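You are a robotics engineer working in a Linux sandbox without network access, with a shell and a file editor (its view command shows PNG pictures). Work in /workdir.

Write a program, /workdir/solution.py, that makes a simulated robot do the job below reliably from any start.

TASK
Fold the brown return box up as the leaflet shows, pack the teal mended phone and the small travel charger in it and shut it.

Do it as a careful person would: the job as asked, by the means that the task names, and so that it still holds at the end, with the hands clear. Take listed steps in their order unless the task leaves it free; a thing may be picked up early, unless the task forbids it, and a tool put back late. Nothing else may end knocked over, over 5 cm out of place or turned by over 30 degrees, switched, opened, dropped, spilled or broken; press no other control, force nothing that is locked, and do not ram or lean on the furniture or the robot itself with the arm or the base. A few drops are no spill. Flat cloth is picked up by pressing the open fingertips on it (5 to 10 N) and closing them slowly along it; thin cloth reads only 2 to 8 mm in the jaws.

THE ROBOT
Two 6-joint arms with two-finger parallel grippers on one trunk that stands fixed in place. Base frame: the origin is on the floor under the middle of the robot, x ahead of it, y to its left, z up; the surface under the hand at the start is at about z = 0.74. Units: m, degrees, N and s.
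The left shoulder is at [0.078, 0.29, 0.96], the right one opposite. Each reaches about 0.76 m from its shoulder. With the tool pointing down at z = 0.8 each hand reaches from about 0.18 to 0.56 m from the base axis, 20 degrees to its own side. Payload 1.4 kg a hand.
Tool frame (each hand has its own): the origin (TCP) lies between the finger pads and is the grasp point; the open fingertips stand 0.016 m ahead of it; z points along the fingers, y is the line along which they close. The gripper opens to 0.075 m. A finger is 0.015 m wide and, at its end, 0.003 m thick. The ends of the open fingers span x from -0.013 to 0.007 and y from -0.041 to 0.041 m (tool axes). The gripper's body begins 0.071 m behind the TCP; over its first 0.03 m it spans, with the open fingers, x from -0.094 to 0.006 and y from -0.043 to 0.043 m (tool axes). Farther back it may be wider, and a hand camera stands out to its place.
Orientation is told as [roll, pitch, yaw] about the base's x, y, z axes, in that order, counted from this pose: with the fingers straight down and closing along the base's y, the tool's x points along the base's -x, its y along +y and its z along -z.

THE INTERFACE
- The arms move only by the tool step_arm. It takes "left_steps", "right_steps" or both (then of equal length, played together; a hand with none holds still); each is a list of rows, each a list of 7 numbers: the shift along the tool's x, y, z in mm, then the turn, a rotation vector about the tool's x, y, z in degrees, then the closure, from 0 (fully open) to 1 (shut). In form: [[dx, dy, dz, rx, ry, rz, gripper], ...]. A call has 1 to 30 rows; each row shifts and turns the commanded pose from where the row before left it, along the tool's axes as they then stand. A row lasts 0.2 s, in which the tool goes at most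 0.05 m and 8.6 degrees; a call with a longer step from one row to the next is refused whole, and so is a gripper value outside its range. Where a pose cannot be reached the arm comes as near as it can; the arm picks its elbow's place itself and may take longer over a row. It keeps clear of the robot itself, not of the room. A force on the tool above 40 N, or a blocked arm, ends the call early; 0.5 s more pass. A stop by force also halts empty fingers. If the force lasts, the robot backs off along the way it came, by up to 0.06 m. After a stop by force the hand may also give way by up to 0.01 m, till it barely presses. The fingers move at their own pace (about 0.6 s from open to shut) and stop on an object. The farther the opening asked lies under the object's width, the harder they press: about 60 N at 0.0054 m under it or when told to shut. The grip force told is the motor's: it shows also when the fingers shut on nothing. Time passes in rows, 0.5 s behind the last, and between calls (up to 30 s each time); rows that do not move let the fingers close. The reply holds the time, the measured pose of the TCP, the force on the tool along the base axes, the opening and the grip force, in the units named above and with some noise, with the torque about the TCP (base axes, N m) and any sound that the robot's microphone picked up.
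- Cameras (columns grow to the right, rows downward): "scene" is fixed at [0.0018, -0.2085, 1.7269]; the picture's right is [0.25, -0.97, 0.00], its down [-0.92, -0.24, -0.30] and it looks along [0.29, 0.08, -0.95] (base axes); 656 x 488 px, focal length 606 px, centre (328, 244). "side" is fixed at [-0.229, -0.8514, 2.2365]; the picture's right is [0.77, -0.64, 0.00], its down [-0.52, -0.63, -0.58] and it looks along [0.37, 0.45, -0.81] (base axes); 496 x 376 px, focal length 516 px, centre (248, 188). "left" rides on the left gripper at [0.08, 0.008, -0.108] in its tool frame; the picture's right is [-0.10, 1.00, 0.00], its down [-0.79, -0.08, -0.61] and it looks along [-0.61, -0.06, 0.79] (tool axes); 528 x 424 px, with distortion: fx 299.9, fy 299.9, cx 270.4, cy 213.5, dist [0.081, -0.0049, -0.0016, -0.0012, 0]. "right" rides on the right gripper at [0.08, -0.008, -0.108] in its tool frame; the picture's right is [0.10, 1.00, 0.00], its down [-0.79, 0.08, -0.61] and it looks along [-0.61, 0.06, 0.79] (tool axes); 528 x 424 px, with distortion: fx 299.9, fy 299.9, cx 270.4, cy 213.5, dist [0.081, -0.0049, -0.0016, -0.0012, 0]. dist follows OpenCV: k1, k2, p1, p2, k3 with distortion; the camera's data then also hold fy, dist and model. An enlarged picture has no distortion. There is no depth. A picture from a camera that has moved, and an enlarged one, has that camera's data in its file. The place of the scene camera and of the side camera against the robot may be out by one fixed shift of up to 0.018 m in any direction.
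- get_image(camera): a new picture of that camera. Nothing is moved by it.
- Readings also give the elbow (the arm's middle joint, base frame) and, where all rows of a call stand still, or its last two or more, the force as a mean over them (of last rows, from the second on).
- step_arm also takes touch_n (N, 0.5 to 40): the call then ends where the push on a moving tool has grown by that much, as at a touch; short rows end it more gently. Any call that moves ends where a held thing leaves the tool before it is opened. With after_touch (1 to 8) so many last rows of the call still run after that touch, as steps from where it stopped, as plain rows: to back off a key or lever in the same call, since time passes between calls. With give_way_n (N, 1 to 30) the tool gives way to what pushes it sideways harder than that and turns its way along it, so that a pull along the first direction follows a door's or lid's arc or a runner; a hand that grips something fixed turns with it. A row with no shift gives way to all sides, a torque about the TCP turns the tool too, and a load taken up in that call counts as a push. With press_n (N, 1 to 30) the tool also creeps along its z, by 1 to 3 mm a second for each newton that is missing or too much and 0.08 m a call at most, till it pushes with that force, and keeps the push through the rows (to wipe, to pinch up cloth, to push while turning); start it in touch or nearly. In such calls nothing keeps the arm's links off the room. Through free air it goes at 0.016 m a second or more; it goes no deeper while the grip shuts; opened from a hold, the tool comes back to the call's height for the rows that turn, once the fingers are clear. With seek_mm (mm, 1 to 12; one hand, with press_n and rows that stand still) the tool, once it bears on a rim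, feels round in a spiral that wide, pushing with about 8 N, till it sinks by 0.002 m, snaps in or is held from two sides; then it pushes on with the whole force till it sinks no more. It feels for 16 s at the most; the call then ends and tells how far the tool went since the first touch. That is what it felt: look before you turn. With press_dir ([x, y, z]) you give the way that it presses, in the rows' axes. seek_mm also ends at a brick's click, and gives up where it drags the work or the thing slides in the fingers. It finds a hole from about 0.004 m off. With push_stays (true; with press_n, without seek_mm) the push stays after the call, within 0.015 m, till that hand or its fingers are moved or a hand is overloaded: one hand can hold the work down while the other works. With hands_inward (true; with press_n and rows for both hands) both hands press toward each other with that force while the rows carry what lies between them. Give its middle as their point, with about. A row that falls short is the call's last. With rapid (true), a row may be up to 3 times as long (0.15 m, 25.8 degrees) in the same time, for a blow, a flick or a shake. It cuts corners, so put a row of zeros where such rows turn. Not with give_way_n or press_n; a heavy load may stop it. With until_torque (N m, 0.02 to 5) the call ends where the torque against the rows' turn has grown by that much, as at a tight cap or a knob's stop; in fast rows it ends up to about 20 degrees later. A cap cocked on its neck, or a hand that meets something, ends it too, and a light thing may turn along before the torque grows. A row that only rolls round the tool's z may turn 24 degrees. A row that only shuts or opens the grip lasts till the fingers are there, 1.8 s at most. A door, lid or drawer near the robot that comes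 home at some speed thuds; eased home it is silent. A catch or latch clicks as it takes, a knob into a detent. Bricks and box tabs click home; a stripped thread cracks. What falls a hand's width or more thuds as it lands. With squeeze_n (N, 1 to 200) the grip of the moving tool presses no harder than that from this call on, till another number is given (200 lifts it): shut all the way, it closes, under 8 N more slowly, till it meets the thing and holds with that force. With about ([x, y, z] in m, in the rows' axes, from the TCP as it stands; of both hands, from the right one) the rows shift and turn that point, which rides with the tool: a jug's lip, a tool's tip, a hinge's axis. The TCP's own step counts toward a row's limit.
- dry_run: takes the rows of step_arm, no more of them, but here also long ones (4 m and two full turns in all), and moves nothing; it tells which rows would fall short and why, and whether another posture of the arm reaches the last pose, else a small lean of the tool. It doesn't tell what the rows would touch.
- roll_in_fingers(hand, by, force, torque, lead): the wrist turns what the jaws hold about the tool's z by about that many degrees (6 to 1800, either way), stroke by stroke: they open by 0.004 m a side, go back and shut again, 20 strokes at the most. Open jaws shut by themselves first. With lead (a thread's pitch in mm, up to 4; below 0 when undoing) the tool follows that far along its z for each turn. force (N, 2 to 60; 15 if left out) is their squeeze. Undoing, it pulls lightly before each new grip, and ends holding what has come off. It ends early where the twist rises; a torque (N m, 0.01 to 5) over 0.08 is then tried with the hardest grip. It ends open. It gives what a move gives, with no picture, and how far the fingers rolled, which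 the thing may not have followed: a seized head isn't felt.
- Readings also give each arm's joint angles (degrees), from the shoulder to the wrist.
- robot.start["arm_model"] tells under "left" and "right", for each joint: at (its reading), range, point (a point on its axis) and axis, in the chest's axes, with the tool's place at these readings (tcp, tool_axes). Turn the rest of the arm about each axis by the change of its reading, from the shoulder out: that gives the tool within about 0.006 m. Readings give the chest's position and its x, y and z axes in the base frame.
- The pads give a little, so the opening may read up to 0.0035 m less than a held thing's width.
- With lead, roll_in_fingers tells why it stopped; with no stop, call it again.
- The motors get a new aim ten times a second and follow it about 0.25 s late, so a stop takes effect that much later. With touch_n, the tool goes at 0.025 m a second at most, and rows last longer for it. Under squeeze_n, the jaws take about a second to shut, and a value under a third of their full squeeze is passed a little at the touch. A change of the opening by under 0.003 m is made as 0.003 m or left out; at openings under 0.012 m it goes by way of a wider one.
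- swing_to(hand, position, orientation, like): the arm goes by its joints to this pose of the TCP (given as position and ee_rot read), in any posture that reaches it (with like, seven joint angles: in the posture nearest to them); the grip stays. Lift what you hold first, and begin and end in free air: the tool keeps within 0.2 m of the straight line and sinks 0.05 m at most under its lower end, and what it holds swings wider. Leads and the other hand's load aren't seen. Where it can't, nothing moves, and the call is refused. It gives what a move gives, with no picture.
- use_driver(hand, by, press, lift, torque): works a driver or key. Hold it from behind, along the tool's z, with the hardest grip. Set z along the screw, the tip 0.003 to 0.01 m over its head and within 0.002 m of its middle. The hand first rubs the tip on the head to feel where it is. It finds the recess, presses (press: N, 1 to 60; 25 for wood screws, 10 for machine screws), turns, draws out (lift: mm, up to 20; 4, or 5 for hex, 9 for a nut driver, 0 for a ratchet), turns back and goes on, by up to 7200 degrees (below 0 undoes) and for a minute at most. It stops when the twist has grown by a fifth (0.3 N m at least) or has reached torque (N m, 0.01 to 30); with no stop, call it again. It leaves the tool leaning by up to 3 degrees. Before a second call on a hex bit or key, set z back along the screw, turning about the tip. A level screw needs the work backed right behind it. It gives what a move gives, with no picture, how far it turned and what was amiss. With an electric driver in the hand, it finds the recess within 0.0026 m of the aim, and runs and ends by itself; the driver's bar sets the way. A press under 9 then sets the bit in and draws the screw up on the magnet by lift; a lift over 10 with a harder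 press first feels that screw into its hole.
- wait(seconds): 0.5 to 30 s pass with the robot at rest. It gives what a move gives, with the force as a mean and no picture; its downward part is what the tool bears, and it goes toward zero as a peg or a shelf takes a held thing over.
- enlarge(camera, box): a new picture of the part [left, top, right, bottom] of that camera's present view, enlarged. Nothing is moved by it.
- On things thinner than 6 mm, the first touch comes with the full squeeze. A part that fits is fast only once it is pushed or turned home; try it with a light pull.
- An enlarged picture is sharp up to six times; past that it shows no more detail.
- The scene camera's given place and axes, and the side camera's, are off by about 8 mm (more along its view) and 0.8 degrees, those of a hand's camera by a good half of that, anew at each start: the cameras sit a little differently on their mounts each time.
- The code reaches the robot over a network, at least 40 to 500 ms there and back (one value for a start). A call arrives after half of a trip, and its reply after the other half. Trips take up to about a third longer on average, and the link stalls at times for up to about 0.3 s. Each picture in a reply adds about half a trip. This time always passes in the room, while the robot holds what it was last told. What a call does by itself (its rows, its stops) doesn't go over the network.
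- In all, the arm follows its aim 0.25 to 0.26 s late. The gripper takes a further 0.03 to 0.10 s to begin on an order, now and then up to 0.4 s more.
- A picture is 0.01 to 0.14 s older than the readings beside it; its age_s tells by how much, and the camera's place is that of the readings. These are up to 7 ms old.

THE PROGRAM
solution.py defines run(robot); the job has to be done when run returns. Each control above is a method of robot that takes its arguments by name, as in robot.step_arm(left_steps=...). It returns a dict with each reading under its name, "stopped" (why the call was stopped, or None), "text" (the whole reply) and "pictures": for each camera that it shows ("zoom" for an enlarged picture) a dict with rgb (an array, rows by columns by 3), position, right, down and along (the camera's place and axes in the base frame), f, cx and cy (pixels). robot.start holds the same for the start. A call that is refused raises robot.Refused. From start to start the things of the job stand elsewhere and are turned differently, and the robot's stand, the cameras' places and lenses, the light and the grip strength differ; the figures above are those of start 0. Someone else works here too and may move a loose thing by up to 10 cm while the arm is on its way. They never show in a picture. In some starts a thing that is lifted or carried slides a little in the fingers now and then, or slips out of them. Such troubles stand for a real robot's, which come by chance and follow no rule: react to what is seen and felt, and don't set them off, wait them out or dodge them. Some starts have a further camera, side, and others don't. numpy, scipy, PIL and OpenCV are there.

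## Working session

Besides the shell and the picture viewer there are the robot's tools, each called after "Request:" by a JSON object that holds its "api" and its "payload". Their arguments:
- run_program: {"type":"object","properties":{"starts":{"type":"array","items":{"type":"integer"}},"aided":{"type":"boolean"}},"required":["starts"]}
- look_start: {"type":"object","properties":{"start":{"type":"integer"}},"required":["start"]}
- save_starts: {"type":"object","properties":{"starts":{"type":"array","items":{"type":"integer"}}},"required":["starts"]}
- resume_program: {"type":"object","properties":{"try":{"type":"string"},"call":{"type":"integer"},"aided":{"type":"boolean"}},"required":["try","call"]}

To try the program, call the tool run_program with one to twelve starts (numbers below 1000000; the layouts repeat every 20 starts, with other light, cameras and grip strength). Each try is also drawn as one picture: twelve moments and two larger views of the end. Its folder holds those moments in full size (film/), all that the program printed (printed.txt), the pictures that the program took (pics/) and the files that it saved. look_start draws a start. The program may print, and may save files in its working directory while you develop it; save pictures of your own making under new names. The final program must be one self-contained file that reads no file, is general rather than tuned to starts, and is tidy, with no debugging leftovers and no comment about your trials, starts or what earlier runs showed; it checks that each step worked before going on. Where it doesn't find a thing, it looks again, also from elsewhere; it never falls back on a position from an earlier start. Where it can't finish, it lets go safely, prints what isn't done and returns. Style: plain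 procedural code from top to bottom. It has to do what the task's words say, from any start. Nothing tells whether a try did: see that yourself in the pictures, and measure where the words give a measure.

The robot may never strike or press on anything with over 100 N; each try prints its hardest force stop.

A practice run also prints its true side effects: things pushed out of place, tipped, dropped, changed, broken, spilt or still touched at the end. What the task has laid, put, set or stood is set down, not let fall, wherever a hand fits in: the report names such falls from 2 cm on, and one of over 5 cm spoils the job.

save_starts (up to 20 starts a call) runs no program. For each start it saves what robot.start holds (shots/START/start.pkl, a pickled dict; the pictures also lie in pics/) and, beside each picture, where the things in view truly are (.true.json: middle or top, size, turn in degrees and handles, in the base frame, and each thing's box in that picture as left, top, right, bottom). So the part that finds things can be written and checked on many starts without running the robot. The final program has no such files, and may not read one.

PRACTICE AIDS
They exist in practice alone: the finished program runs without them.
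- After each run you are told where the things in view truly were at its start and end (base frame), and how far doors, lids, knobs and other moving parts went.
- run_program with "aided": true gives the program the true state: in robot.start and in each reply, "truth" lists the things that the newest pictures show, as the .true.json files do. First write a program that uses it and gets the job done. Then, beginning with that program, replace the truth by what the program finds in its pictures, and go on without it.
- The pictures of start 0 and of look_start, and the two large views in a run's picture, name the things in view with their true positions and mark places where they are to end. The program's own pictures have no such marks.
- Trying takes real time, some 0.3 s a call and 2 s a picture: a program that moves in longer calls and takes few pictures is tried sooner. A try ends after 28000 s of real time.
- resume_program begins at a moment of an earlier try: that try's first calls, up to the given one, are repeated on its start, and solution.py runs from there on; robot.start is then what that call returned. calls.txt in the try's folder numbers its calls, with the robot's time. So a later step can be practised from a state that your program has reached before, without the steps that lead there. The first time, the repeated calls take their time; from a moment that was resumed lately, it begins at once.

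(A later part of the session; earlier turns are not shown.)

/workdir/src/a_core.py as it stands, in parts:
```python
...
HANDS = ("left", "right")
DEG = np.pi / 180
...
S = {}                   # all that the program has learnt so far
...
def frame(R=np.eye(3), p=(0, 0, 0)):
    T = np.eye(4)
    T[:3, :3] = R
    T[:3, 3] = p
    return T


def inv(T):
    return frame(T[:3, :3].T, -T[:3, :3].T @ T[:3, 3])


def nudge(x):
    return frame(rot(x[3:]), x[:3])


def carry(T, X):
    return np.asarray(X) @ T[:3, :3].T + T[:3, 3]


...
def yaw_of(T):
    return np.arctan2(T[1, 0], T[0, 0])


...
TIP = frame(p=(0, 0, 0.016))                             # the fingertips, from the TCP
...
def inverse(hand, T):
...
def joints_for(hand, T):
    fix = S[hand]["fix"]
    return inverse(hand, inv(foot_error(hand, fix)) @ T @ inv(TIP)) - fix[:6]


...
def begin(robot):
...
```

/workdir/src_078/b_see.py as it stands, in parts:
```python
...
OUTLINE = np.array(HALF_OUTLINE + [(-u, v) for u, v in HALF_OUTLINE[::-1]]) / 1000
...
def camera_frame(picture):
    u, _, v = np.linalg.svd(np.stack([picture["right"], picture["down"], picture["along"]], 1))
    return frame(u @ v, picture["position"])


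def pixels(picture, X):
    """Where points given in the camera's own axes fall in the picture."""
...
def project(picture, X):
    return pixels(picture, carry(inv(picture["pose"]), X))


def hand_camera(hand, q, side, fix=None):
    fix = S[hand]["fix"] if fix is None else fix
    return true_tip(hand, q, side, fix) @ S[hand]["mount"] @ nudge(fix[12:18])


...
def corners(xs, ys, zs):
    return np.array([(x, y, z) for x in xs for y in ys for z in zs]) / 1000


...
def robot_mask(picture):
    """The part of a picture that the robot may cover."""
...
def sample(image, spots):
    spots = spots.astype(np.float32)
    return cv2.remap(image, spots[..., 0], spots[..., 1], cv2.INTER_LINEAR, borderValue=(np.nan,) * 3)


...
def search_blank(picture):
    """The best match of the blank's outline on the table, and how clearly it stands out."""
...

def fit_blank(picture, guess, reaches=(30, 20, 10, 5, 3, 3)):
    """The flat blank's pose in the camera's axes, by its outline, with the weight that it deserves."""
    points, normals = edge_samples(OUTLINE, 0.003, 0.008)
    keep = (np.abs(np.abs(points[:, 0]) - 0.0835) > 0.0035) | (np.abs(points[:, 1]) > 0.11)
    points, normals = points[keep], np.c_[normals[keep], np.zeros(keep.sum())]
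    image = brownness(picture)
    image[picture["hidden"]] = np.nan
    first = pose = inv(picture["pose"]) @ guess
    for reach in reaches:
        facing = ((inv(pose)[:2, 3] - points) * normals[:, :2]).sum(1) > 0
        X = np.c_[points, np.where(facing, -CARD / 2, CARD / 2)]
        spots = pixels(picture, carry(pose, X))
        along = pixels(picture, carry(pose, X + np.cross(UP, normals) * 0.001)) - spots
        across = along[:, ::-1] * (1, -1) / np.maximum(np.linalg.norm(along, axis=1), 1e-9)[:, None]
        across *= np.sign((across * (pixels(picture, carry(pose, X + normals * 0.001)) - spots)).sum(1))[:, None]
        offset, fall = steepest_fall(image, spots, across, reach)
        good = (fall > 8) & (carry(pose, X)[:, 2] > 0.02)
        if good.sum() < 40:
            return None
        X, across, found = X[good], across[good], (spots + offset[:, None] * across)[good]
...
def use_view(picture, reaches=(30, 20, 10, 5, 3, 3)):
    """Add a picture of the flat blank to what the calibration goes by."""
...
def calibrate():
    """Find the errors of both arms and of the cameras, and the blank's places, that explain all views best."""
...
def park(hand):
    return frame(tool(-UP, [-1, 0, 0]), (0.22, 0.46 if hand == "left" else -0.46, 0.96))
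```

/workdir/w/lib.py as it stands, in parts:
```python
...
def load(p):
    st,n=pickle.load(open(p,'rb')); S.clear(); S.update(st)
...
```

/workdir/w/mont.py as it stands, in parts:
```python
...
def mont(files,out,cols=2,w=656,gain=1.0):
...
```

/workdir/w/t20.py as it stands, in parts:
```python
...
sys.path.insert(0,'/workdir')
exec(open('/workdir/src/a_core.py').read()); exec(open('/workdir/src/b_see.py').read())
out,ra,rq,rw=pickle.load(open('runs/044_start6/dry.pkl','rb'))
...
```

Request:
{"api": "run_program", "payload": {"starts": [6,0,1], "aided": true}}

```text
start 6: the program ran to its end; ended at 318 s after 207 calls; force stops 0; side effects: none; picture: runs/079_start6/film.png
truly, at the start (base frame, m): brown return box middle [0.405, 0.143, 0.747], turned -92.0 degrees; teal mended phone middle [0.484, -0.181, 0.754], turned -107.0 degrees; brown return box inside top [0.407, 0.143, 0.749], turned -92.0 degrees; small travel charger middle [0.29, -0.237, 0.757], turned 96.0 degrees; brown return box left front ear middle [0.327, 0.247, 0.747], turned to -0.0 degrees (shut 90.0, open 0.0); brown return box left side middle [0.409, 0.244, 0.747], turned to -0.0 degrees (shut 90.0, open 0.0); brown return box inner wall middle [0.278, 0.148, 0.747], turned to 0.0 degrees (shut 90.0, open 0.0); brown return box left back ear middle [0.489, 0.241, 0.747], turned to 0.0 degrees (shut 90.0, open 0.0); brown return box wall top middle [0.301, 0.147, 0.747], turned to 0.0 degrees (shut 90.0, open 0.0); brown return box front wall middle [0.324, 0.146, 0.747], turned to -0.0 degrees (shut 90.0, open 0.0)
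truly, at the end (base frame, m): brown return box middle [0.365, 0.173, 0.747], turned -89.0 degrees; teal mended phone middle [0.484, -0.181, 0.754], turned -107.0 degrees; brown return box inside top [0.367, 0.173, 0.749], turned -89.0 degrees; small travel charger middle [0.29, -0.237, 0.757], turned 96.0 degrees; brown return box left front ear middle [0.28, 0.259, 0.766], turned to -1.0 degrees (shut 90.0, open 0.0); brown return box left side middle [0.363, 0.261, 0.766], turned to 69.7 degrees (shut 90.0, open 0.0); brown return box left back ear middle [0.443, 0.263, 0.765], turned to -0.9 degrees (shut 90.0, open 0.0); brown return box inner wall middle [0.238, 0.169, 0.748], turned to -0.0 degrees (shut 90.0, open 0.0); brown return box wall top middle [0.261, 0.17, 0.748], turned to -0.0 degrees (shut 90.0, open 0.0); brown return box front wall middle [0.284, 0.171, 0.748], turned to 0.3 degrees (shut 90.0, open 0.0); brown return box left lid wing middle [0.522, 0.268, 0.748], turned to 1.4 degrees (shut 90.0, open 0.0); brown return box back wall middle [0.446, 0.175, 0.747], turned to -0.0 degrees (shut 90.0, open 0.0); brown return box right front ear middle [0.285, 0.084, 0.766], turned to -1.1 degrees (shut 90.0, open 0.0)
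truly, parts that move: brown return box left front ear turns from 90 (shut) to 0 (open) degrees: -0 at the start, -1 to -0 on the way, -1 at the end; brown return box left side turns from 90 (shut) to 0 (open) degrees: -0 at the start, -0 to 134.4 on the way, 69.7 at the end; brown return box inner wall turns from 90 (shut) to 0 (open) degrees: 0 at the start, 0 to 0 on the way, -0 at the end; brown return box left back ear turns from 90 (shut) to 0 (open) degrees: 0 at the start, -1 to 0 on the way, -0.9 at the end; brown return box wall top turns from 90 (shut) to 0 (open) degrees: 0 at the start, 0 to 0 on the way, -0 at the end; brown return box front wall turns from 90 (shut) to 0 (open) degrees: -0 at the start, -0 to 1.8 on the way, 0.3 at the end; brown return box right front ear turns from 90 (shut) to 0 (open) degrees: -0 at the start, -2.9 to 0.3 on the way, -1.1 at the end; brown return box right side turns from 90 (shut) to 0 (open) degrees: 0 at the start, 0 to 136 on the way, 75.7 at the end
cal 0.58 2.2 [(7, 5), (6, 5)] edge 0.216 3
37 flat: box [0.405, 0.143, 0.747] -92.0 tilt 0 |  
== ckpt cal call 37 t=59.9
49 lay the blank by the board's edge: box [0.371, 0.12, 0.747] -91.0 tilt 0 |  
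85 first: box [0.378, 0.113, 0.747] -89.0 tilt 0 | Lfront ear -1, Lside 70, Lback ear -1 
== ckpt first call 85 t=138.3
   slide left 9 9 [-89.1  -5.   20.7]
102 move the box: box [0.363, 0.169, 0.747] -88.0 tilt 0 | Lfront ear -1, Lside 70, Lback ear -1 
148 second: box [0.365, 0.177, 0.747] -89.0 tilt 0 | Lfront ear -1, Lside 70, Lback ear -1, Lwing 1 
   slide left 4 4 [-89.1  -5.   20.6]
162 move the box: box [0.363, 0.168, 0.747] -88.0 tilt 0 | Lfront ear -1, Lside 70, Lback ear -1, Lwing 1 
207 second: box [0.365, 0.173, 0.747] -89.0 tilt 0 | Lfront ear -1, Lside 70, Lwing 1, Rfront ear -1 
NOT DONE: could not second

start 0: the program crashed; ended at 98 s after 58 calls; force stops 0; side effects: none; picture: runs/079_start0/film.png
truly, at the start (base frame, m): brown return box middle [0.461, 0.104, 0.747], turned 41.0 degrees; teal mended phone middle [0.468, -0.189, 0.754], turned 89.0 degrees; brown return box inside top [0.46, 0.105, 0.749], turned 41.0 degrees; small travel charger middle [0.251, -0.179, 0.757], turned -36.0 degrees; brown return box left lid wing middle [0.287, 0.165, 0.747], turned to 0.0 degrees (shut 90.0, open 0.0); brown return box left back ear middle [0.332, 0.099, 0.747], turned to 0.0 degrees (shut 90.0, open 0.0); brown return box lid middle [0.358, 0.223, 0.747], turned to -0.0 degrees (shut 90.0, open 0.0); brown return box back wall middle [0.408, 0.165, 0.747], turned to -0.0 degrees (shut 90.0, open 0.0); brown return box lid flap middle [0.311, 0.277, 0.747], turned to -0.0 degrees (shut 90.0, open 0.0); brown return box left side middle [0.384, 0.037, 0.747], turned to -0.0 degrees (shut 90.0, open 0.0); brown return box right lid wing middle [0.425, 0.284, 0.747], turned to 0.0 degrees (shut 90.0, open 0.0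); brown return box right back ear middle [0.484, 0.23, 0.747], turned to 0.0 degrees (shut 90.0, open 0.0); brown return box left front ear middle [0.438, -0.025, 0.747], turned to -0.0 degrees (shut 90.0, open 0.0); brown return box right side middle [0.537, 0.17, 0.747], turned to 0.0 degrees (shut 90.0, open 0.0); brown return box front wall middle [0.514, 0.042, 0.747], turned to -0.0 degrees (shut 90.0, open 0.0); brown return box wall top middle [0.529, 0.025, 0.747], turned to 0.0 degrees (shut 90.0, open 0.0)
truly, at the end (base frame, m): brown return box middle [0.461, 0.104, 0.747], turned 41.0 degrees; teal mended phone middle [0.468, -0.189, 0.754], turned 89.0 degrees; brown return box inside top [0.46, 0.105, 0.749], turned 41.0 degrees; small travel charger middle [0.251, -0.179, 0.757], turned -36.0 degrees; brown return box lid flap middle [0.311, 0.277, 0.747], turned to -0.0 degrees (shut 90.0, open 0.0); brown return box right lid wing middle [0.425, 0.284, 0.747], turned to 0.0 degrees (shut 90.0, open 0.0); brown return box lid middle [0.358, 0.223, 0.747], turned to -0.0 degrees (shut 90.0, open 0.0); brown return box left lid wing middle [0.287, 0.165, 0.747], turned to 0.0 degrees (shut 90.0, open 0.0); brown return box back wall middle [0.408, 0.165, 0.747], turned to -0.0 degrees (shut 90.0, open 0.0); brown return box right back ear middle [0.484, 0.23, 0.747], turned to 0.0 degrees (shut 90.0, open 0.0); brown return box left back ear middle [0.332, 0.099, 0.747], turned to 0.0 degrees (shut 90.0, open 0.0); leaflet middle [0.617, -0.302, 0.879], turned -93.0 degrees
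truly, parts that move: brown return box left lid wing turns from 90 (shut) to 0 (open) degrees: 0 at the start, 0 to 0 on the way, 0 at the end; brown return box left back ear turns from 90 (shut) to 0 (open) degrees: 0 at the start, 0 to 0 on the way, 0 at the end; brown return box lid turns from 90 (shut) to 0 (open) degrees: -0 at the start, -0 to -0 on the way, -0 at the end; brown return box back wall turns from 90 (shut) to 0 (open) degrees: -0 at the start, -0 to -0 on the way, -0 at the end; brown return box lid flap turns from 90 (shut) to 0 (open) degrees: -0 at the start, -0 to -0 on the way, -0 at the end; brown return box left side turns from 90 (shut) to 0 (open) degrees: -0 at the start, -0 to -0 on the way, -0 at the end; brown return box right lid wing turns from 90 (shut) to 0 (open) degrees: 0 at the start, 0 to 0 on the way, 0 at the end; brown return box right back ear turns from 90 (shut) to 0 (open) degrees: 0 at the start, 0 to 0 on the way, 0 at the end
   again left 0
   again left 0
   again left 0
Traceback (most recent call last):
  File "solution.py", line 1784, in run
    get_bearings()
    ~~~~~~~~~~~~^^
  File "solution.py", line 1685, in get_bearings
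    raise Unfinished(f"the {hand} hand's camera does not show the box")
<run_path>.Unfinished: the left hand's camera does not show the box

start 1: the program crashed; ended at 131 s after 74 calls; force stops 0; side effects: none; picture: runs/079_start1/film.png
truly, at the start (base frame, m): brown return box middle [0.468, 0.18, 0.747], turned -55.0 degrees; teal mended phone middle [0.472, -0.236, 0.754], turned 148.0 degrees; brown return box inside top [0.469, 0.181, 0.749], turned -55.0 degrees; small travel charger middle [0.416, -0.12, 0.757], turned -45.0 degrees; brown return box left side middle [0.41, 0.263, 0.747], turned to -0.0 degrees (shut 90.0, open 0.0); brown return box left front ear middle [0.342, 0.215, 0.747], turned to -0.0 degrees (shut 90.0, open 0.0); brown return box left back ear middle [0.476, 0.309, 0.747], turned to 0.0 degrees (shut 90.0, open 0.0); brown return box left lid wing middle [0.546, 0.346, 0.747], turned to 0.0 degrees (shut 90.0, open 0.0); brown return box front wall middle [0.401, 0.133, 0.747], turned to -0.0 degrees (shut 90.0, open 0.0); brown return box back wall middle [0.534, 0.227, 0.747], turned to -0.0 degrees (shut 90.0, open 0.0); brown return box wall top middle [0.382, 0.12, 0.747], turned to 0.0 degrees (shut 90.0, open 0.0); brown return box inner wall middle [0.364, 0.107, 0.747], turned to 0.0 degrees (shut 90.0, open 0.0); brown return box lid middle [0.596, 0.27, 0.747], turned to -0.0 degrees (shut 90.0, open 0.0)
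truly, at the end (base frame, m): brown return box middle [0.468, 0.18, 0.747], turned -55.0 degrees; teal mended phone middle [0.472, -0.236, 0.754], turned 148.0 degrees; brown return box inside top [0.469, 0.181, 0.749], turned -55.0 degrees; small travel charger middle [0.416, -0.12, 0.757], turned -45.0 degrees; brown return box left side middle [0.41, 0.263, 0.747], turned to -0.0 degrees (shut 90.0, open 0.0); brown return box left front ear middle [0.342, 0.215, 0.747], turned to -0.0 degrees (shut 90.0, open 0.0); brown return box left back ear middle [0.476, 0.309, 0.747], turned to 0.0 degrees (shut 90.0, open 0.0); brown return box left lid wing middle [0.546, 0.346, 0.747], turned to 0.0 degrees (shut 90.0, open 0.0); brown return box front wall middle [0.401, 0.133, 0.747], turned to -0.0 degrees (shut 90.0, open 0.0); brown return box wall top middle [0.382, 0.12, 0.747], turned to 0.0 degrees (shut 90.0, open 0.0); brown return box inner wall middle [0.364, 0.107, 0.747], turned to 0.0 degrees (shut 90.0, open 0.0); brown return box back wall middle [0.534, 0.227, 0.747], turned to -0.0 degrees (shut 90.0, open 0.0)
truly, parts that move: brown return box left side turns from 90 (shut) to 0 (open) degrees: -0 at the start, -0 to -0 on the way, -0 at the end; brown return box left front ear turns from 90 (shut) to 0 (open) degrees: -0 at the start, -0 to -0 on the way, -0 at the end; brown return box left back ear turns from 90 (shut) to 0 (open) degrees: 0 at the start, 0 to 0 on the way, 0 at the end; brown return box left lid wing turns from 90 (shut) to 0 (open) degrees: 0 at the start, 0 to 0 on the way, 0 at the end; brown return box front wall turns from 90 (shut) to 0 (open) degrees: -0 at the start, -0 to -0 on the way, -0 at the end; brown return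 box back wall turns from 90 (shut) to 0 (open) degrees: -0 at the start, -0 to -0 on the way, -0 at the end; brown return box wall top turns from 90 (shut) to 0 (open) degrees: 0 at the start, 0 to 0 on the way, 0 at the end; brown return box inner wall turns from 90 (shut) to 0 (open) degrees: 0 at the start, 0 to 0 on the way, 0 at the end
   again right 0
   again right 0
   again right 0
Traceback (most recent call last):
  File "solution.py", line 1784, in run
    get_bearings()
    ~~~~~~~~~~~~^^
  File "solution.py", line 1685, in get_bearings
    raise Unfinished(f"the {hand} hand's camera does not show the box")
<run_path>.Unfinished: the right hand's camera does not show the box
```

```bash
cd /workdir; ls runs/079_start0/pics | head -20; cat runs/079_start0/calls.txt | head -14 | cut -c1-150; cat w/mont.py; cat w/lib.py
```

```text
000_left.json
000_left.png
000_right.json
000_right.png
000_scene.json
000_scene.png
000_side.json
000_side.png
003_scene.json
003_scene.png
004_zoom.json
004_zoom.png
006_left.json
006_left.png
009_left.json
009_left.png
011_left.json
011_left.png
014_left.json
014_left.png
1 1.6 s swing_to
2 2.7 s swing_to
3 3.0 s get_image
4 3.6 s enlarge
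5 7.2 s step_arm
6 7.5 s get_image
7 10.9 s step_arm
8 11.3 s get_image
9 14.0 s step_arm
10 14.3 s get_image
11 18.1 s step_arm
12 18.3 s get_image
13 22.1 s step_arm
14 22.4 s get_image
import sys,cv2,numpy as np
def mont(files,out,cols=2,w=656,gain=1.0):
    ims=[]
    for f in files:
        im=cv2.imread(f) if isinstance(f,str) else f
        h=int(w*0.78)
        s=min(w/im.shape[1],h/im.shape[0]); im=cv2.resize(im,None,fx=s,fy=s,interpolation=cv2.INTER_AREA if s<1 else cv2.INTER_CUBIC)
        if gain!=1: im=(255*(im/255.)**(1/gain)).astype(np.uint8)
        c=np.zeros((h,w,3),np.uint8); c[:im.shape[0],:im.shape[1]]=im[:h,:w]
        if isinstance(f,str): cv2.putText(c,f.split('/')[-1][:-4],(4,16),0,.55,(0,255,255),1,cv2.LINE_AA)
        ims.append(c)
    while len(ims)%cols: ims.append(0*ims[0])
    cv2.imwrite(out,np.vstack([np.hstack(ims[i:i+cols]) for i in range(0,len(ims),cols)]))
if __name__=='__main__':
    mont(sys.argv[4:],'/workdir/w/m.png',int(sys.argv[1]),int(sys.argv[2]),float(sys.argv[3]))
import pickle,sys,numpy as np
for f in ("a_core","b_see","c_box","d_move","f_fold","g_lid","h_things"): exec(open(f'/workdir/src/{f}.py').read())
np.set_printoptions(suppress=True, precision=1, linewidth=200)
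def load(p):
    st,n=pickle.load(open(p,'rb')); S.clear(); S.update(st)
def seg(a,b,n=4): return np.array(a)+np.linspace(0,1,n)[:,None]*(np.array(b)-a)
NAMES=np.repeat(['fing','bar','body','cam','motor','link','fore'],4)
def balls(hand,q):
    sh,el,pi,wr,T=links(hand,q); T=T@TIP; A=rz(q[0])@ry(q[1]+q[2]+q[3])
    loc=np.vstack([seg([0,0,0.],[-.044,0,-.08]),seg([-.044,-.053,-.111],[-.044,.053,-.111]),seg([-.044,0,-.11],[-.044,0,-.18]),seg([0.,0,-.125],[.064,0,-.125])])
    return np.vstack([carry(T,loc),seg(wr,wr-A[:,0]*.082),seg(wr,pi),seg(pi,el)]),np.r_[np.linspace(.033,.059,4),np.repeat([.028,.03,.022,.029,.046,.04],4)]
def gap(ql,qr):
    a,r=balls('left',ql); b,s=balls('right',qr)
    d=np.linalg.norm(a[:,None]-b[None],axis=2)-r[:,None]-s[None]
    i,j=np.unravel_index(d.argmin(),d.shape)
    return round(d.min()*1000),f"{NAMES[i]}-{NAMES[j]}"
def cmd(hand,T,f=(0,0,0)):
    q=joints_for(hand,T); return q+give(hand,q,np.array(f,float))
```

```bash
cd /workdir; python3 w/mont.py 3 440 1.3 runs/079_start0/pics/00{4_zoom,6_left,9_left}.png runs/079_start1/pics/0{04_zoom,2[0-9]_right}.png; ls runs/079_start1/pics/*.png | head -30 | xargs -n1 basename | tr '\n' ' '
```

```text
000_left.png 000_right.png 000_scene.png 000_side.png 003_scene.png 004_zoom.png 006_left.png 009_left.png 011_left.png 014_left.png 016_left.png 019_left.png 021_left.png 024_zoom.png 027_right.png 029_right.png 032_right.png 034_right.png 037_right.png 039_right.png 042_right.png 045_zoom.png 046_scene.png 047_zoom.png 050_right.png 052_right.png 055_right.png 057_right.png 060_right.png 062_right.png 
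```

View /workdir/w/m.png

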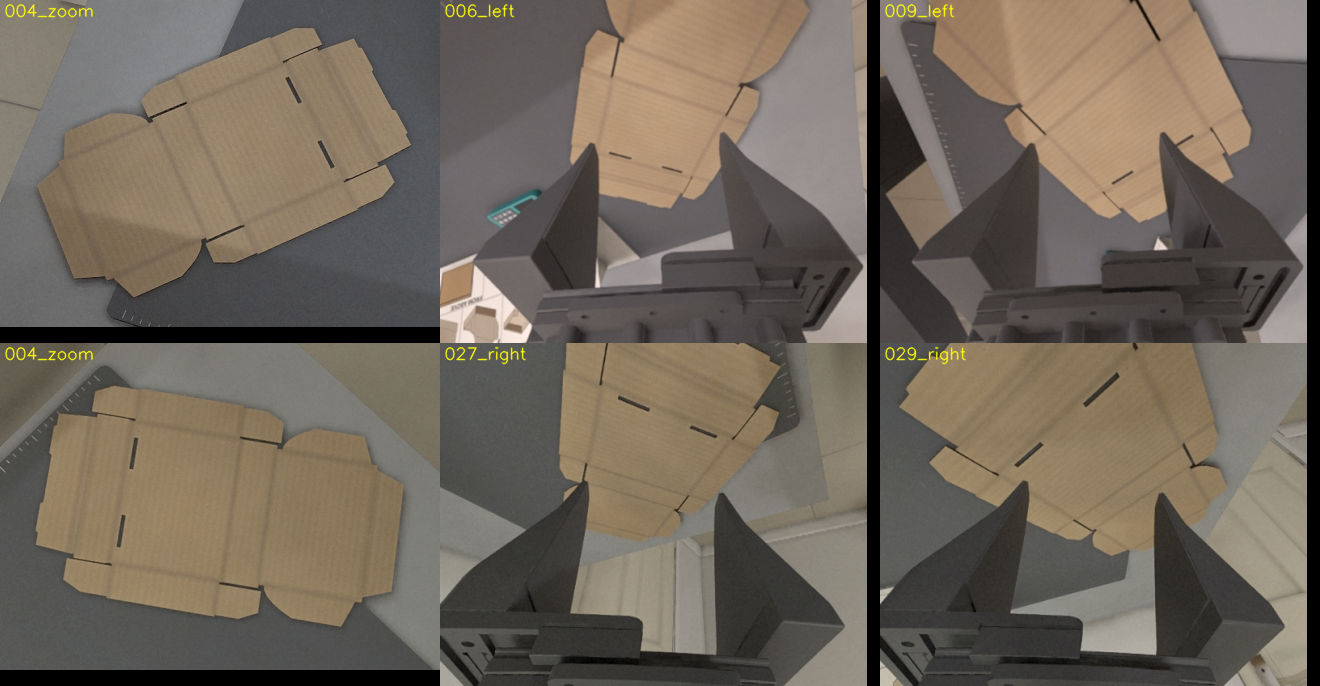

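```bash
cd /workdir; cat runs/079_start0/pics/006_left.json | head -c 900; echo; cat > w/off.py <<'E'
import json,pickle,sys,numpy as np,cv2
for f in ("a_core","b_see","c_box","d_move","f_fold","g_lid","h_things","e_cal"): exec(open(f'/workdir/src/{f}.py').read())
np.set_printoptions(suppress=True, precision=1, linewidth=200)
def pic(path):
    p=json.load(open(path+'.json')); p['rgb']=cv2.imread(path+'.png')[...,::-1].copy(); return p
class Fake:
    def __init__(s,n): s.start=pickle.load(open(f'/workdir/shots/{n%20}/start.pkl','rb'))
def handpic(path,hand):
    p=pic(path); T=camera_frame(p)@inv(S[hand]['mount'])@inv(TIP)
    S[hand]['q']=S[hand]['aim']=inverse(hand,T)
    p.update(hand=hand,q=S[hand]['q'],side=0*S[hand]['q'],width=.0749); p['pose']=hand_camera(hand,p['q'],p['side']); p['hidden']=robot_mask(p); return p
def parkall():
    for h in HANDS: S[h]['q']=S[h]['aim']=joints_for(h,park(h))
def scenepic(path):
    p=pic(path); p['pose']=camera_frame(p)@nudge(S.get('scene_fix',np.zeros(6))); p['hidden']=robot_mask(p); return p
def outline_on(p,T,im=None,c=(0,255,0)):
    im=p['rgb'][...,::-1].copy() if im is None else im
    cv2.polylines(im,[np.int32(project(p,carry(T,np.c_[OUTLINE,0*OUTLINE[:,0]]))*8)],True,c,1,cv2.LINE_AA,3); return im
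E
cat > w/t30.py <<'E'
exec(open('/workdir/w/off.py').read())
sys.path.insert(0,'/workdir/w'); from mont import mont
ims=[]
for n,hand,names in ((0,'left',['006','009','011']),(1,'right',['027','029','032'])):
    d=f'/workdir/runs/079_start{n}/pics/'
    begin(Fake(n)); parkall()
    S.update(spells=[], scene_views=[], errors=np.zeros(42))
    S['scene']=scenepic(d+'003_scene'); _,S['box']=search_blank(S['scene']); S['spells'].append(S['box'])
    print(use_view(scenepic(d+'004_zoom'))); calibrate(); print(S['box'][:3,3]*1000,yaw_of(S['box'])/DEG)
    for k in names:
        p=handpic(d+k+'_'+hand,hand); im=outline_on(p,S['box']); im[p['hidden']]//=2
        f=fit_blank(p,S['box']); print(n,k,f is not None)
        ims.append(im)
mont(ims,'/workdir/w/m.png',3,440,1.2)
E
python3 w/t30.py
```

```text
{"position": [0.2925, 0.1929, 1.0647], "right": [0.521, 0.8535, -0.0038], "down": [0.6403, -0.3879, 0.663], "along": [0.5644, -0.3479, -0.7486], "f": 299.9, "cx": 270.4, "cy": 213.5, "fy": 299.9, "dist": [0.081, -0.0049, -0.0016, -0.0012, 0], "model": "radial", "age_s": 0.041}
True
[456.8 104.1 747.4] 40.657244110223836
0 006 False
0 009 False
0 011 False
True
[463.1 189.1 747.4] -55.09966992662985
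1 027 False
1 029 False
1 032 False
```

View /workdir/w/m.png

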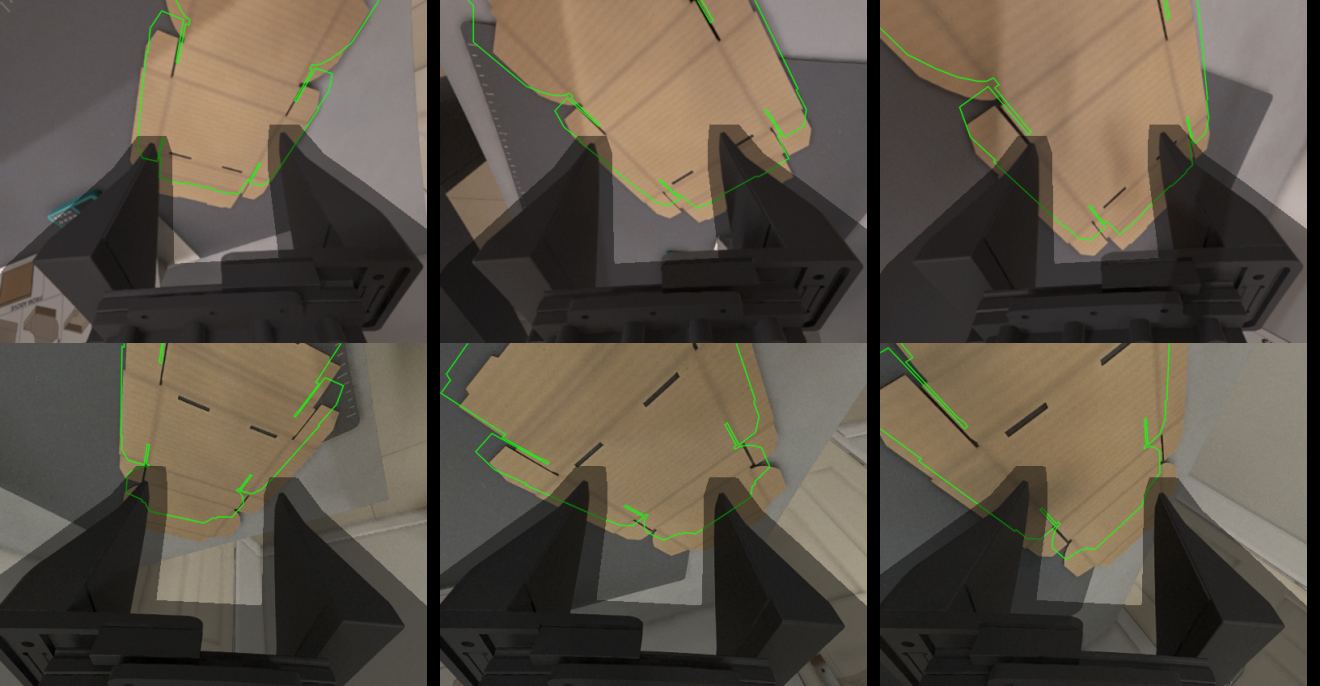

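```bash
cd /workdir; python3 - <<'E'
p='src/b_see.py'; s=open(p).read()
s=s.replace('''def fit_blank(picture, guess, reaches=(30, 20, 10, 5, 3, 3)):''','''def aim_roughly(picture, image, pose, points, normals):
    """Turn the camera so that the blank's outline best parts the card from what lies around it."""
    turns = Rotation.from_rotvec(corners(range(-10, 11), range(-10, 11), range(-6, 7, 2)) * 1000 * DEG).as_matrix()
    inner, outer = (carry(pose, np.c_[points, 0 * points[:, 0]] + s * normals) @ turns.transpose(0, 2, 1) for s in (-0.004, 0.004))
    fall = sample(image, pixels(picture, inner)) - sample(image, pixels(picture, outer))
    return frame(turns[(np.nansum(fall, 1) / (np.isfinite(fall).sum(1) + 40)).argmax()]) @ pose


def fit_blank(picture, guess, reaches=(30, 20, 10, 5, 3, 3)):''')
s=s.replace('''    first = pose = inv(picture["pose"]) @ guess
    for reach in reaches:''','''    pose = inv(picture["pose"]) @ guess
    if "hand" in picture:
        pose, reaches = aim_roughly(picture, image, pose, points, normals), (16, 12, 8, 5, 3, 3)
    first = pose
    for reach in reaches:''')
open(p,'w').write(s)
E
sed -i 's/f=fit_blank(p,S\[.box.\]); print(n,k,f is not None)/f=fit_blank(p,S["box"]); print(n,k,f is not None); f is not None and outline_on(p,p["pose"]@f[0],im,(0,0,255))/' w/t30.py; time python3 w/t30.py
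```

```text
True
[456.8 104.1 747.4] 40.657244110223836
0 006 True
0 009 True
0 011 True
True
[463.1 189.1 747.4] -55.09966992662985
1 027 True
1 029 True
1 032 True
real	0m1.380s
user	0m1.629s
sys	0m0.207s
```

```bash
cd /workdir; ls runs/0*/p_*.pkl | grep -v '_tr\.' | grep -v 'p_[0-9]\{2,3\}_' | sed 's/runs\///; s/_start/:/; s/\/p_/:/; s/.pkl//' | tr '\n' ' '; cat w/feat.py; python3 w/mont.py 2 656 1.2 runs/079_start6/p_0207_second.png runs/029_start6/p_ears.png runs/058_start6/p_back.png runs/078_start6/p_shut.png
```

```text
008:6:a0 008:6:a10 008:6:a20 008:6:a30 008:6:a45 008:6:a5 008:6:free 008:6:hold 008:6:touch 009:6:a0 009:6:a10 009:6:a20 009:6:a30 009:6:a45 009:6:a5 009:6:free 009:6:rdown 009:6:rtouch 009:6:touch 010:6:a110 010:6:a130 010:6:a20 010:6:a45 010:6:a70 010:6:a90 010:6:under 012:6:b100 012:6:b130 012:6:b160 012:6:b60 012:6:back 014:6:closed 014:6:t10 014:6:t25 014:6:t45 014:6:t60 015:6:closed0.059 015:6:closed0.063 015:6:closed0.067 015:6:closed0.071 015:6:t10 015:6:t25 015:6:t45 015:6:t60 016:6:n12 016:6:n4 016:6:n8 017:6:c 017:6:r-1.5 017:6:r0 017:6:r1.5 017:6:r3 017:6:r4.5 018:6:n12 018:6:n3 018:6:n5 018:6:n8 019:6:n5 019:6:n9 020:6:n15 022:6:slot 023:6:a-20 023:6:a-50 023:6:a0 023:6:slot 025:6:dragged 025:6:side1 025:6:side2 025:6:start 026:6:side2 026:6:slid 027:6:slid 028:6:side2 029:6:ears 029:6:slid 030:6:rolled 031:6:front 031:6:front2 034:6:front 034:6:front2 038:6:front 038:6:front2 041:6:pushed 046:6:sq 049:6:front 049:6:front2 051:6:pressed 054:6:flap 054:6:locked 054:6:moved 057:6:back 058:6:back 058:6:rwing 060:6:diag 062:6:diag 064:6:flap 066:6:lwing 066:6:rwing 066:6:slid 067:6:slid 068:6:closed 068:6:shut 068:6:shut2 069:6:back 069:6:flap 069:6:lwing 069:6:rwing 069:6:slid 070:6:lwing 070:6:rwing 070:6:shut 070:6:slid 071:6:shut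 072:6:shut 073:6:shut 074:6:x 075:6:back 075:6:flap 075:6:lwing 075:6:rwing 075:6:scene 075:6:shut 075:6:slid 076:6:charger 076:6:in_charger 076:6:in_phone 076:6:phone 076:6:slid 078:6:shut 079:6:0037_flat 079:6:0049_lay_the_blank_by_the_board's_edge 079:6:0085_first 079:6:0102_move_the_box 079:6:0148_second 079:6:0162_move_the_box 079:6:0207_second exec(open('/workdir/w/lib.py').read())
def cardness(p):
    rgb=p["rgb"].astype(np.float32)
    w=warmth(p)
    lum=cv2.GaussianBlur(np.log(rgb[...,0]+8),(0,0),1.0)
    hat=cv2.morphologyEx(lum,cv2.MORPH_BLACKHAT,cv2.getStructuringElement(cv2.MORPH_ELLIPSE,(9,9)))
    return w,hat
out=[]
for f in ("029_start6/p_ears","070_start6/p_rwing","075_start6/p_shut","073_start6/p_shut"):
    p,t,s=pickle.load(open(f'/workdir/runs/{f}.pkl','rb'))
    w,hat=cardness(p)
    c=project(p,s['box'][:3,3]).astype(int)
    sl=(slice(max(c[1]-150,0),max(c[1]-150,0)+300),slice(max(c[0]-170,0),max(c[0]-170,0)+300))
    row=[p["rgb"][...,::-1][sl]]+[np.repeat(np.uint8(np.clip(a,0,1)*255)[sl][...,None],3,2) for a in (w/0.5,hat/0.6)]
    out.append(np.hstack([cv2.resize(r,(500,500),interpolation=cv2.INTER_CUBIC) for r in row]))
cv2.imwrite('/workdir/w/m.png',np.vstack(out))
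```

View /workdir/w/m.png

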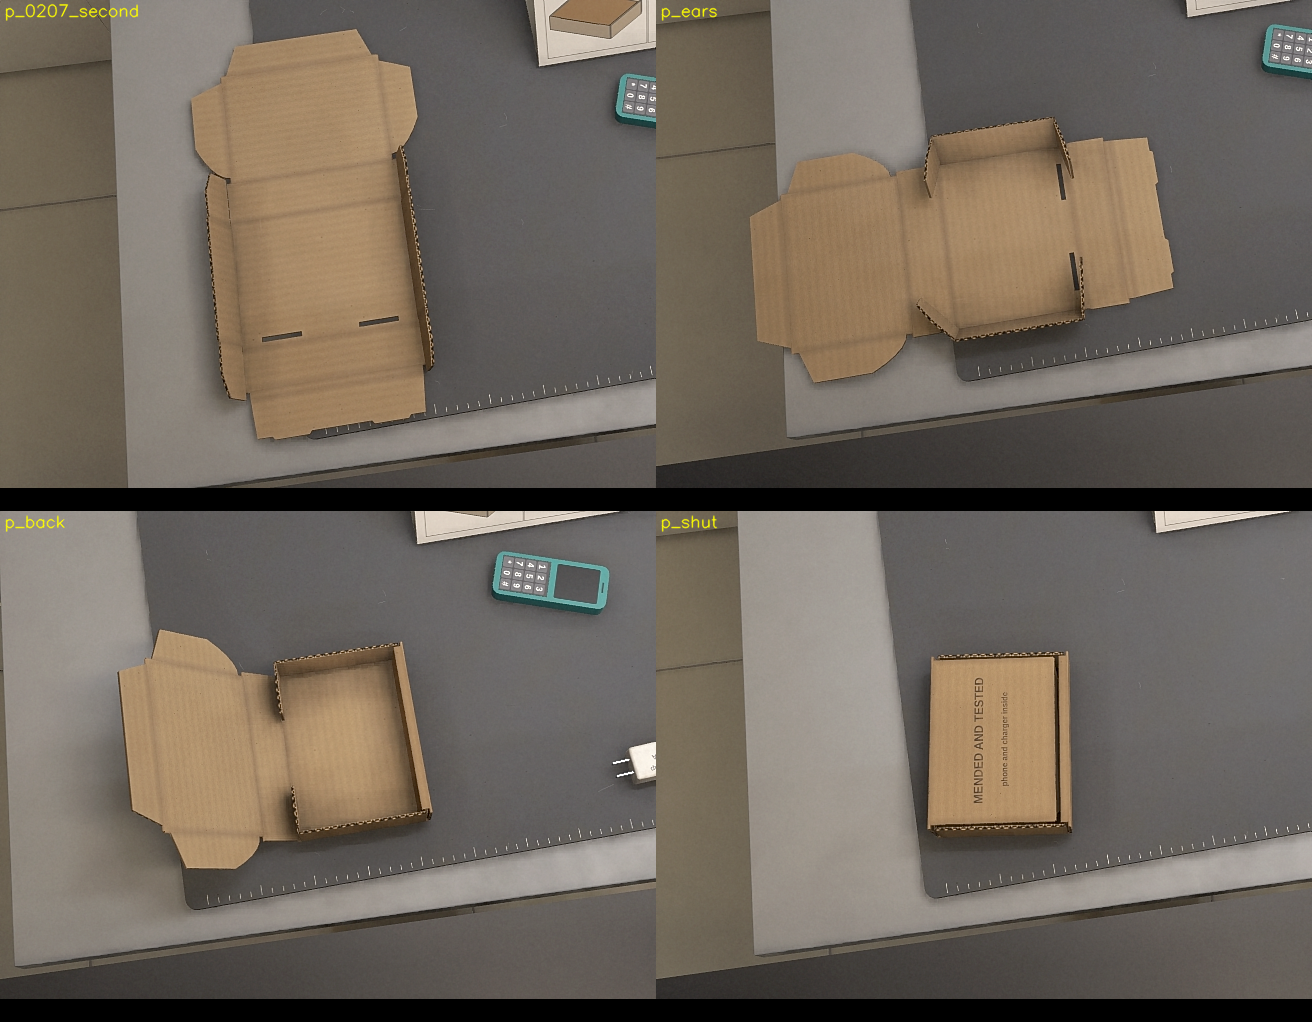

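```bash
cd /workdir; cat > w/t31.py <<'E'
exec(open('/workdir/w/off.py').read())
sys.path.insert(0,'/workdir/w'); from mont import mont
ims=[]
for n in range(20):
    st=Fake(n).start; p=dict(st['pictures']['scene']); p['pose']=camera_frame(p)
    im=p['rgb'][...,::-1].copy()
    cv2.polylines(im,[np.int32(project(p,np.array([(0.2,-0.1,.75),(0.6,-.1,.75),(0.6,.45,.75),(0.2,.45,.75)])))],True,(0,255,0),2)
    cv2.putText(im,str(n),(5,40),0,1.4,(0,255,255),3)
    print(n,np.array(p['position'])*1000, 'side' in st['pictures'], end=' | ')
    ims.append(im)
mont(ims,'/workdir/w/m.png',5,290,1.2)
E
python3 w/t31.py
```

```text
0 [   1.8 -208.5 1726.9] True | 1 [ 533.6 -124.7 1823.1] True | 2 [ 173.3   95.4 1812.2] True | 3 [ 366.7  327.7 1745. ] True | 4 [  78.    71.8 1789.8] True | 5 [ 227.8   28.6 1815.8] True | 6 [  68.4   37.9 1783.2] True | 7 [ 555.3  -31.5 1842.5] True | 8 [ 462.4 -120.5 1841.5] True | 9 [  91.3  -20.  1792.7] True | 10 [ 474.5  300.6 2078.8] True | 11 [ 232.6 -308.6 1727.8] True | 12 [  96.1  209.2 1807.8] True | 13 [ -16.4  -75.6 1794.7] True | 14 [ 125.5  -70.5 1801. ] True | 15 [ 306.1  402.  2111.3] True | 16 [ -96.5  -86.3 2128. ] True | 17 [ 516.3  -99.  1772.9] True | 18 [ -24.8  144.5 2133.1] True | 19 [ 722.  -179.8 1762.7] True | 
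```

View /workdir/w/m.png

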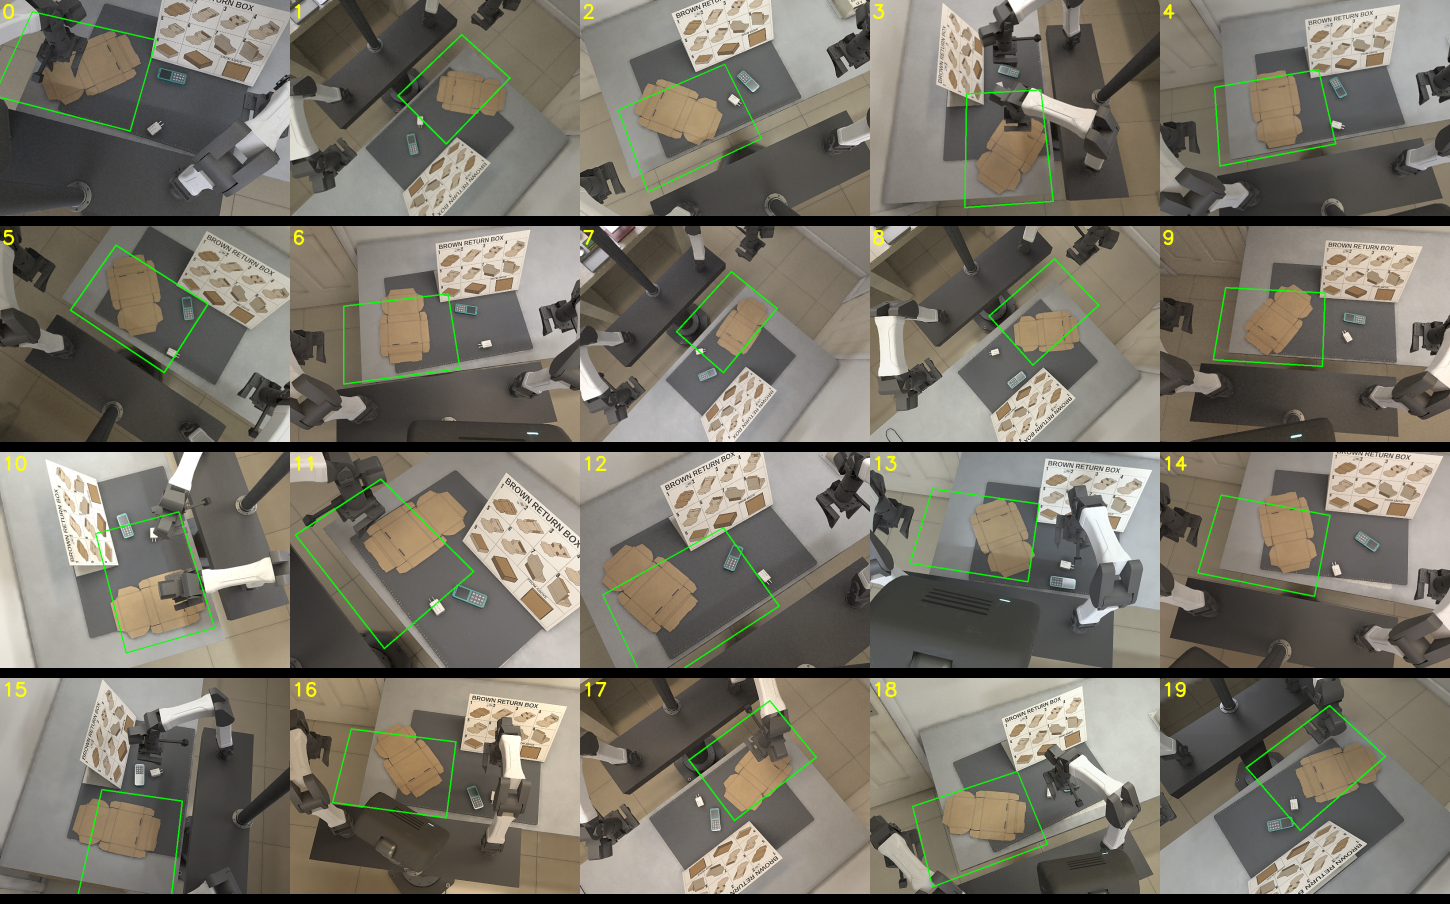

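```bash
cd /workdir; cat > w/t31.py <<'E'
exec(open('/workdir/w/off.py').read())
sys.path.insert(0,'/workdir/w'); from mont import mont
ims=[]
for n in (6,9,13,16,18,11):
    st=Fake(n).start; p=dict(st['pictures']['scene']); p['pose']=camera_frame(p)
    im=p['rgb'][...,::-1].copy()
    for X,c in ((corners((-80,80),(-140,140),(1420,1520)),(0,255,0)),(corners((-90,110),(-400,400),(850,)),(0,0,255))):
        cv2.polylines(im,[cv2.convexHull(np.int32(project(p,X)))],True,c,1)
    cv2.putText(im,str(n),(5,40),0,1.4,(0,255,255),3)
    ims.append(im)
mont(ims,'/workdir/w/m.png',3,440,1.5)
E
python3 w/t31.py
```

```text
(no output)
```

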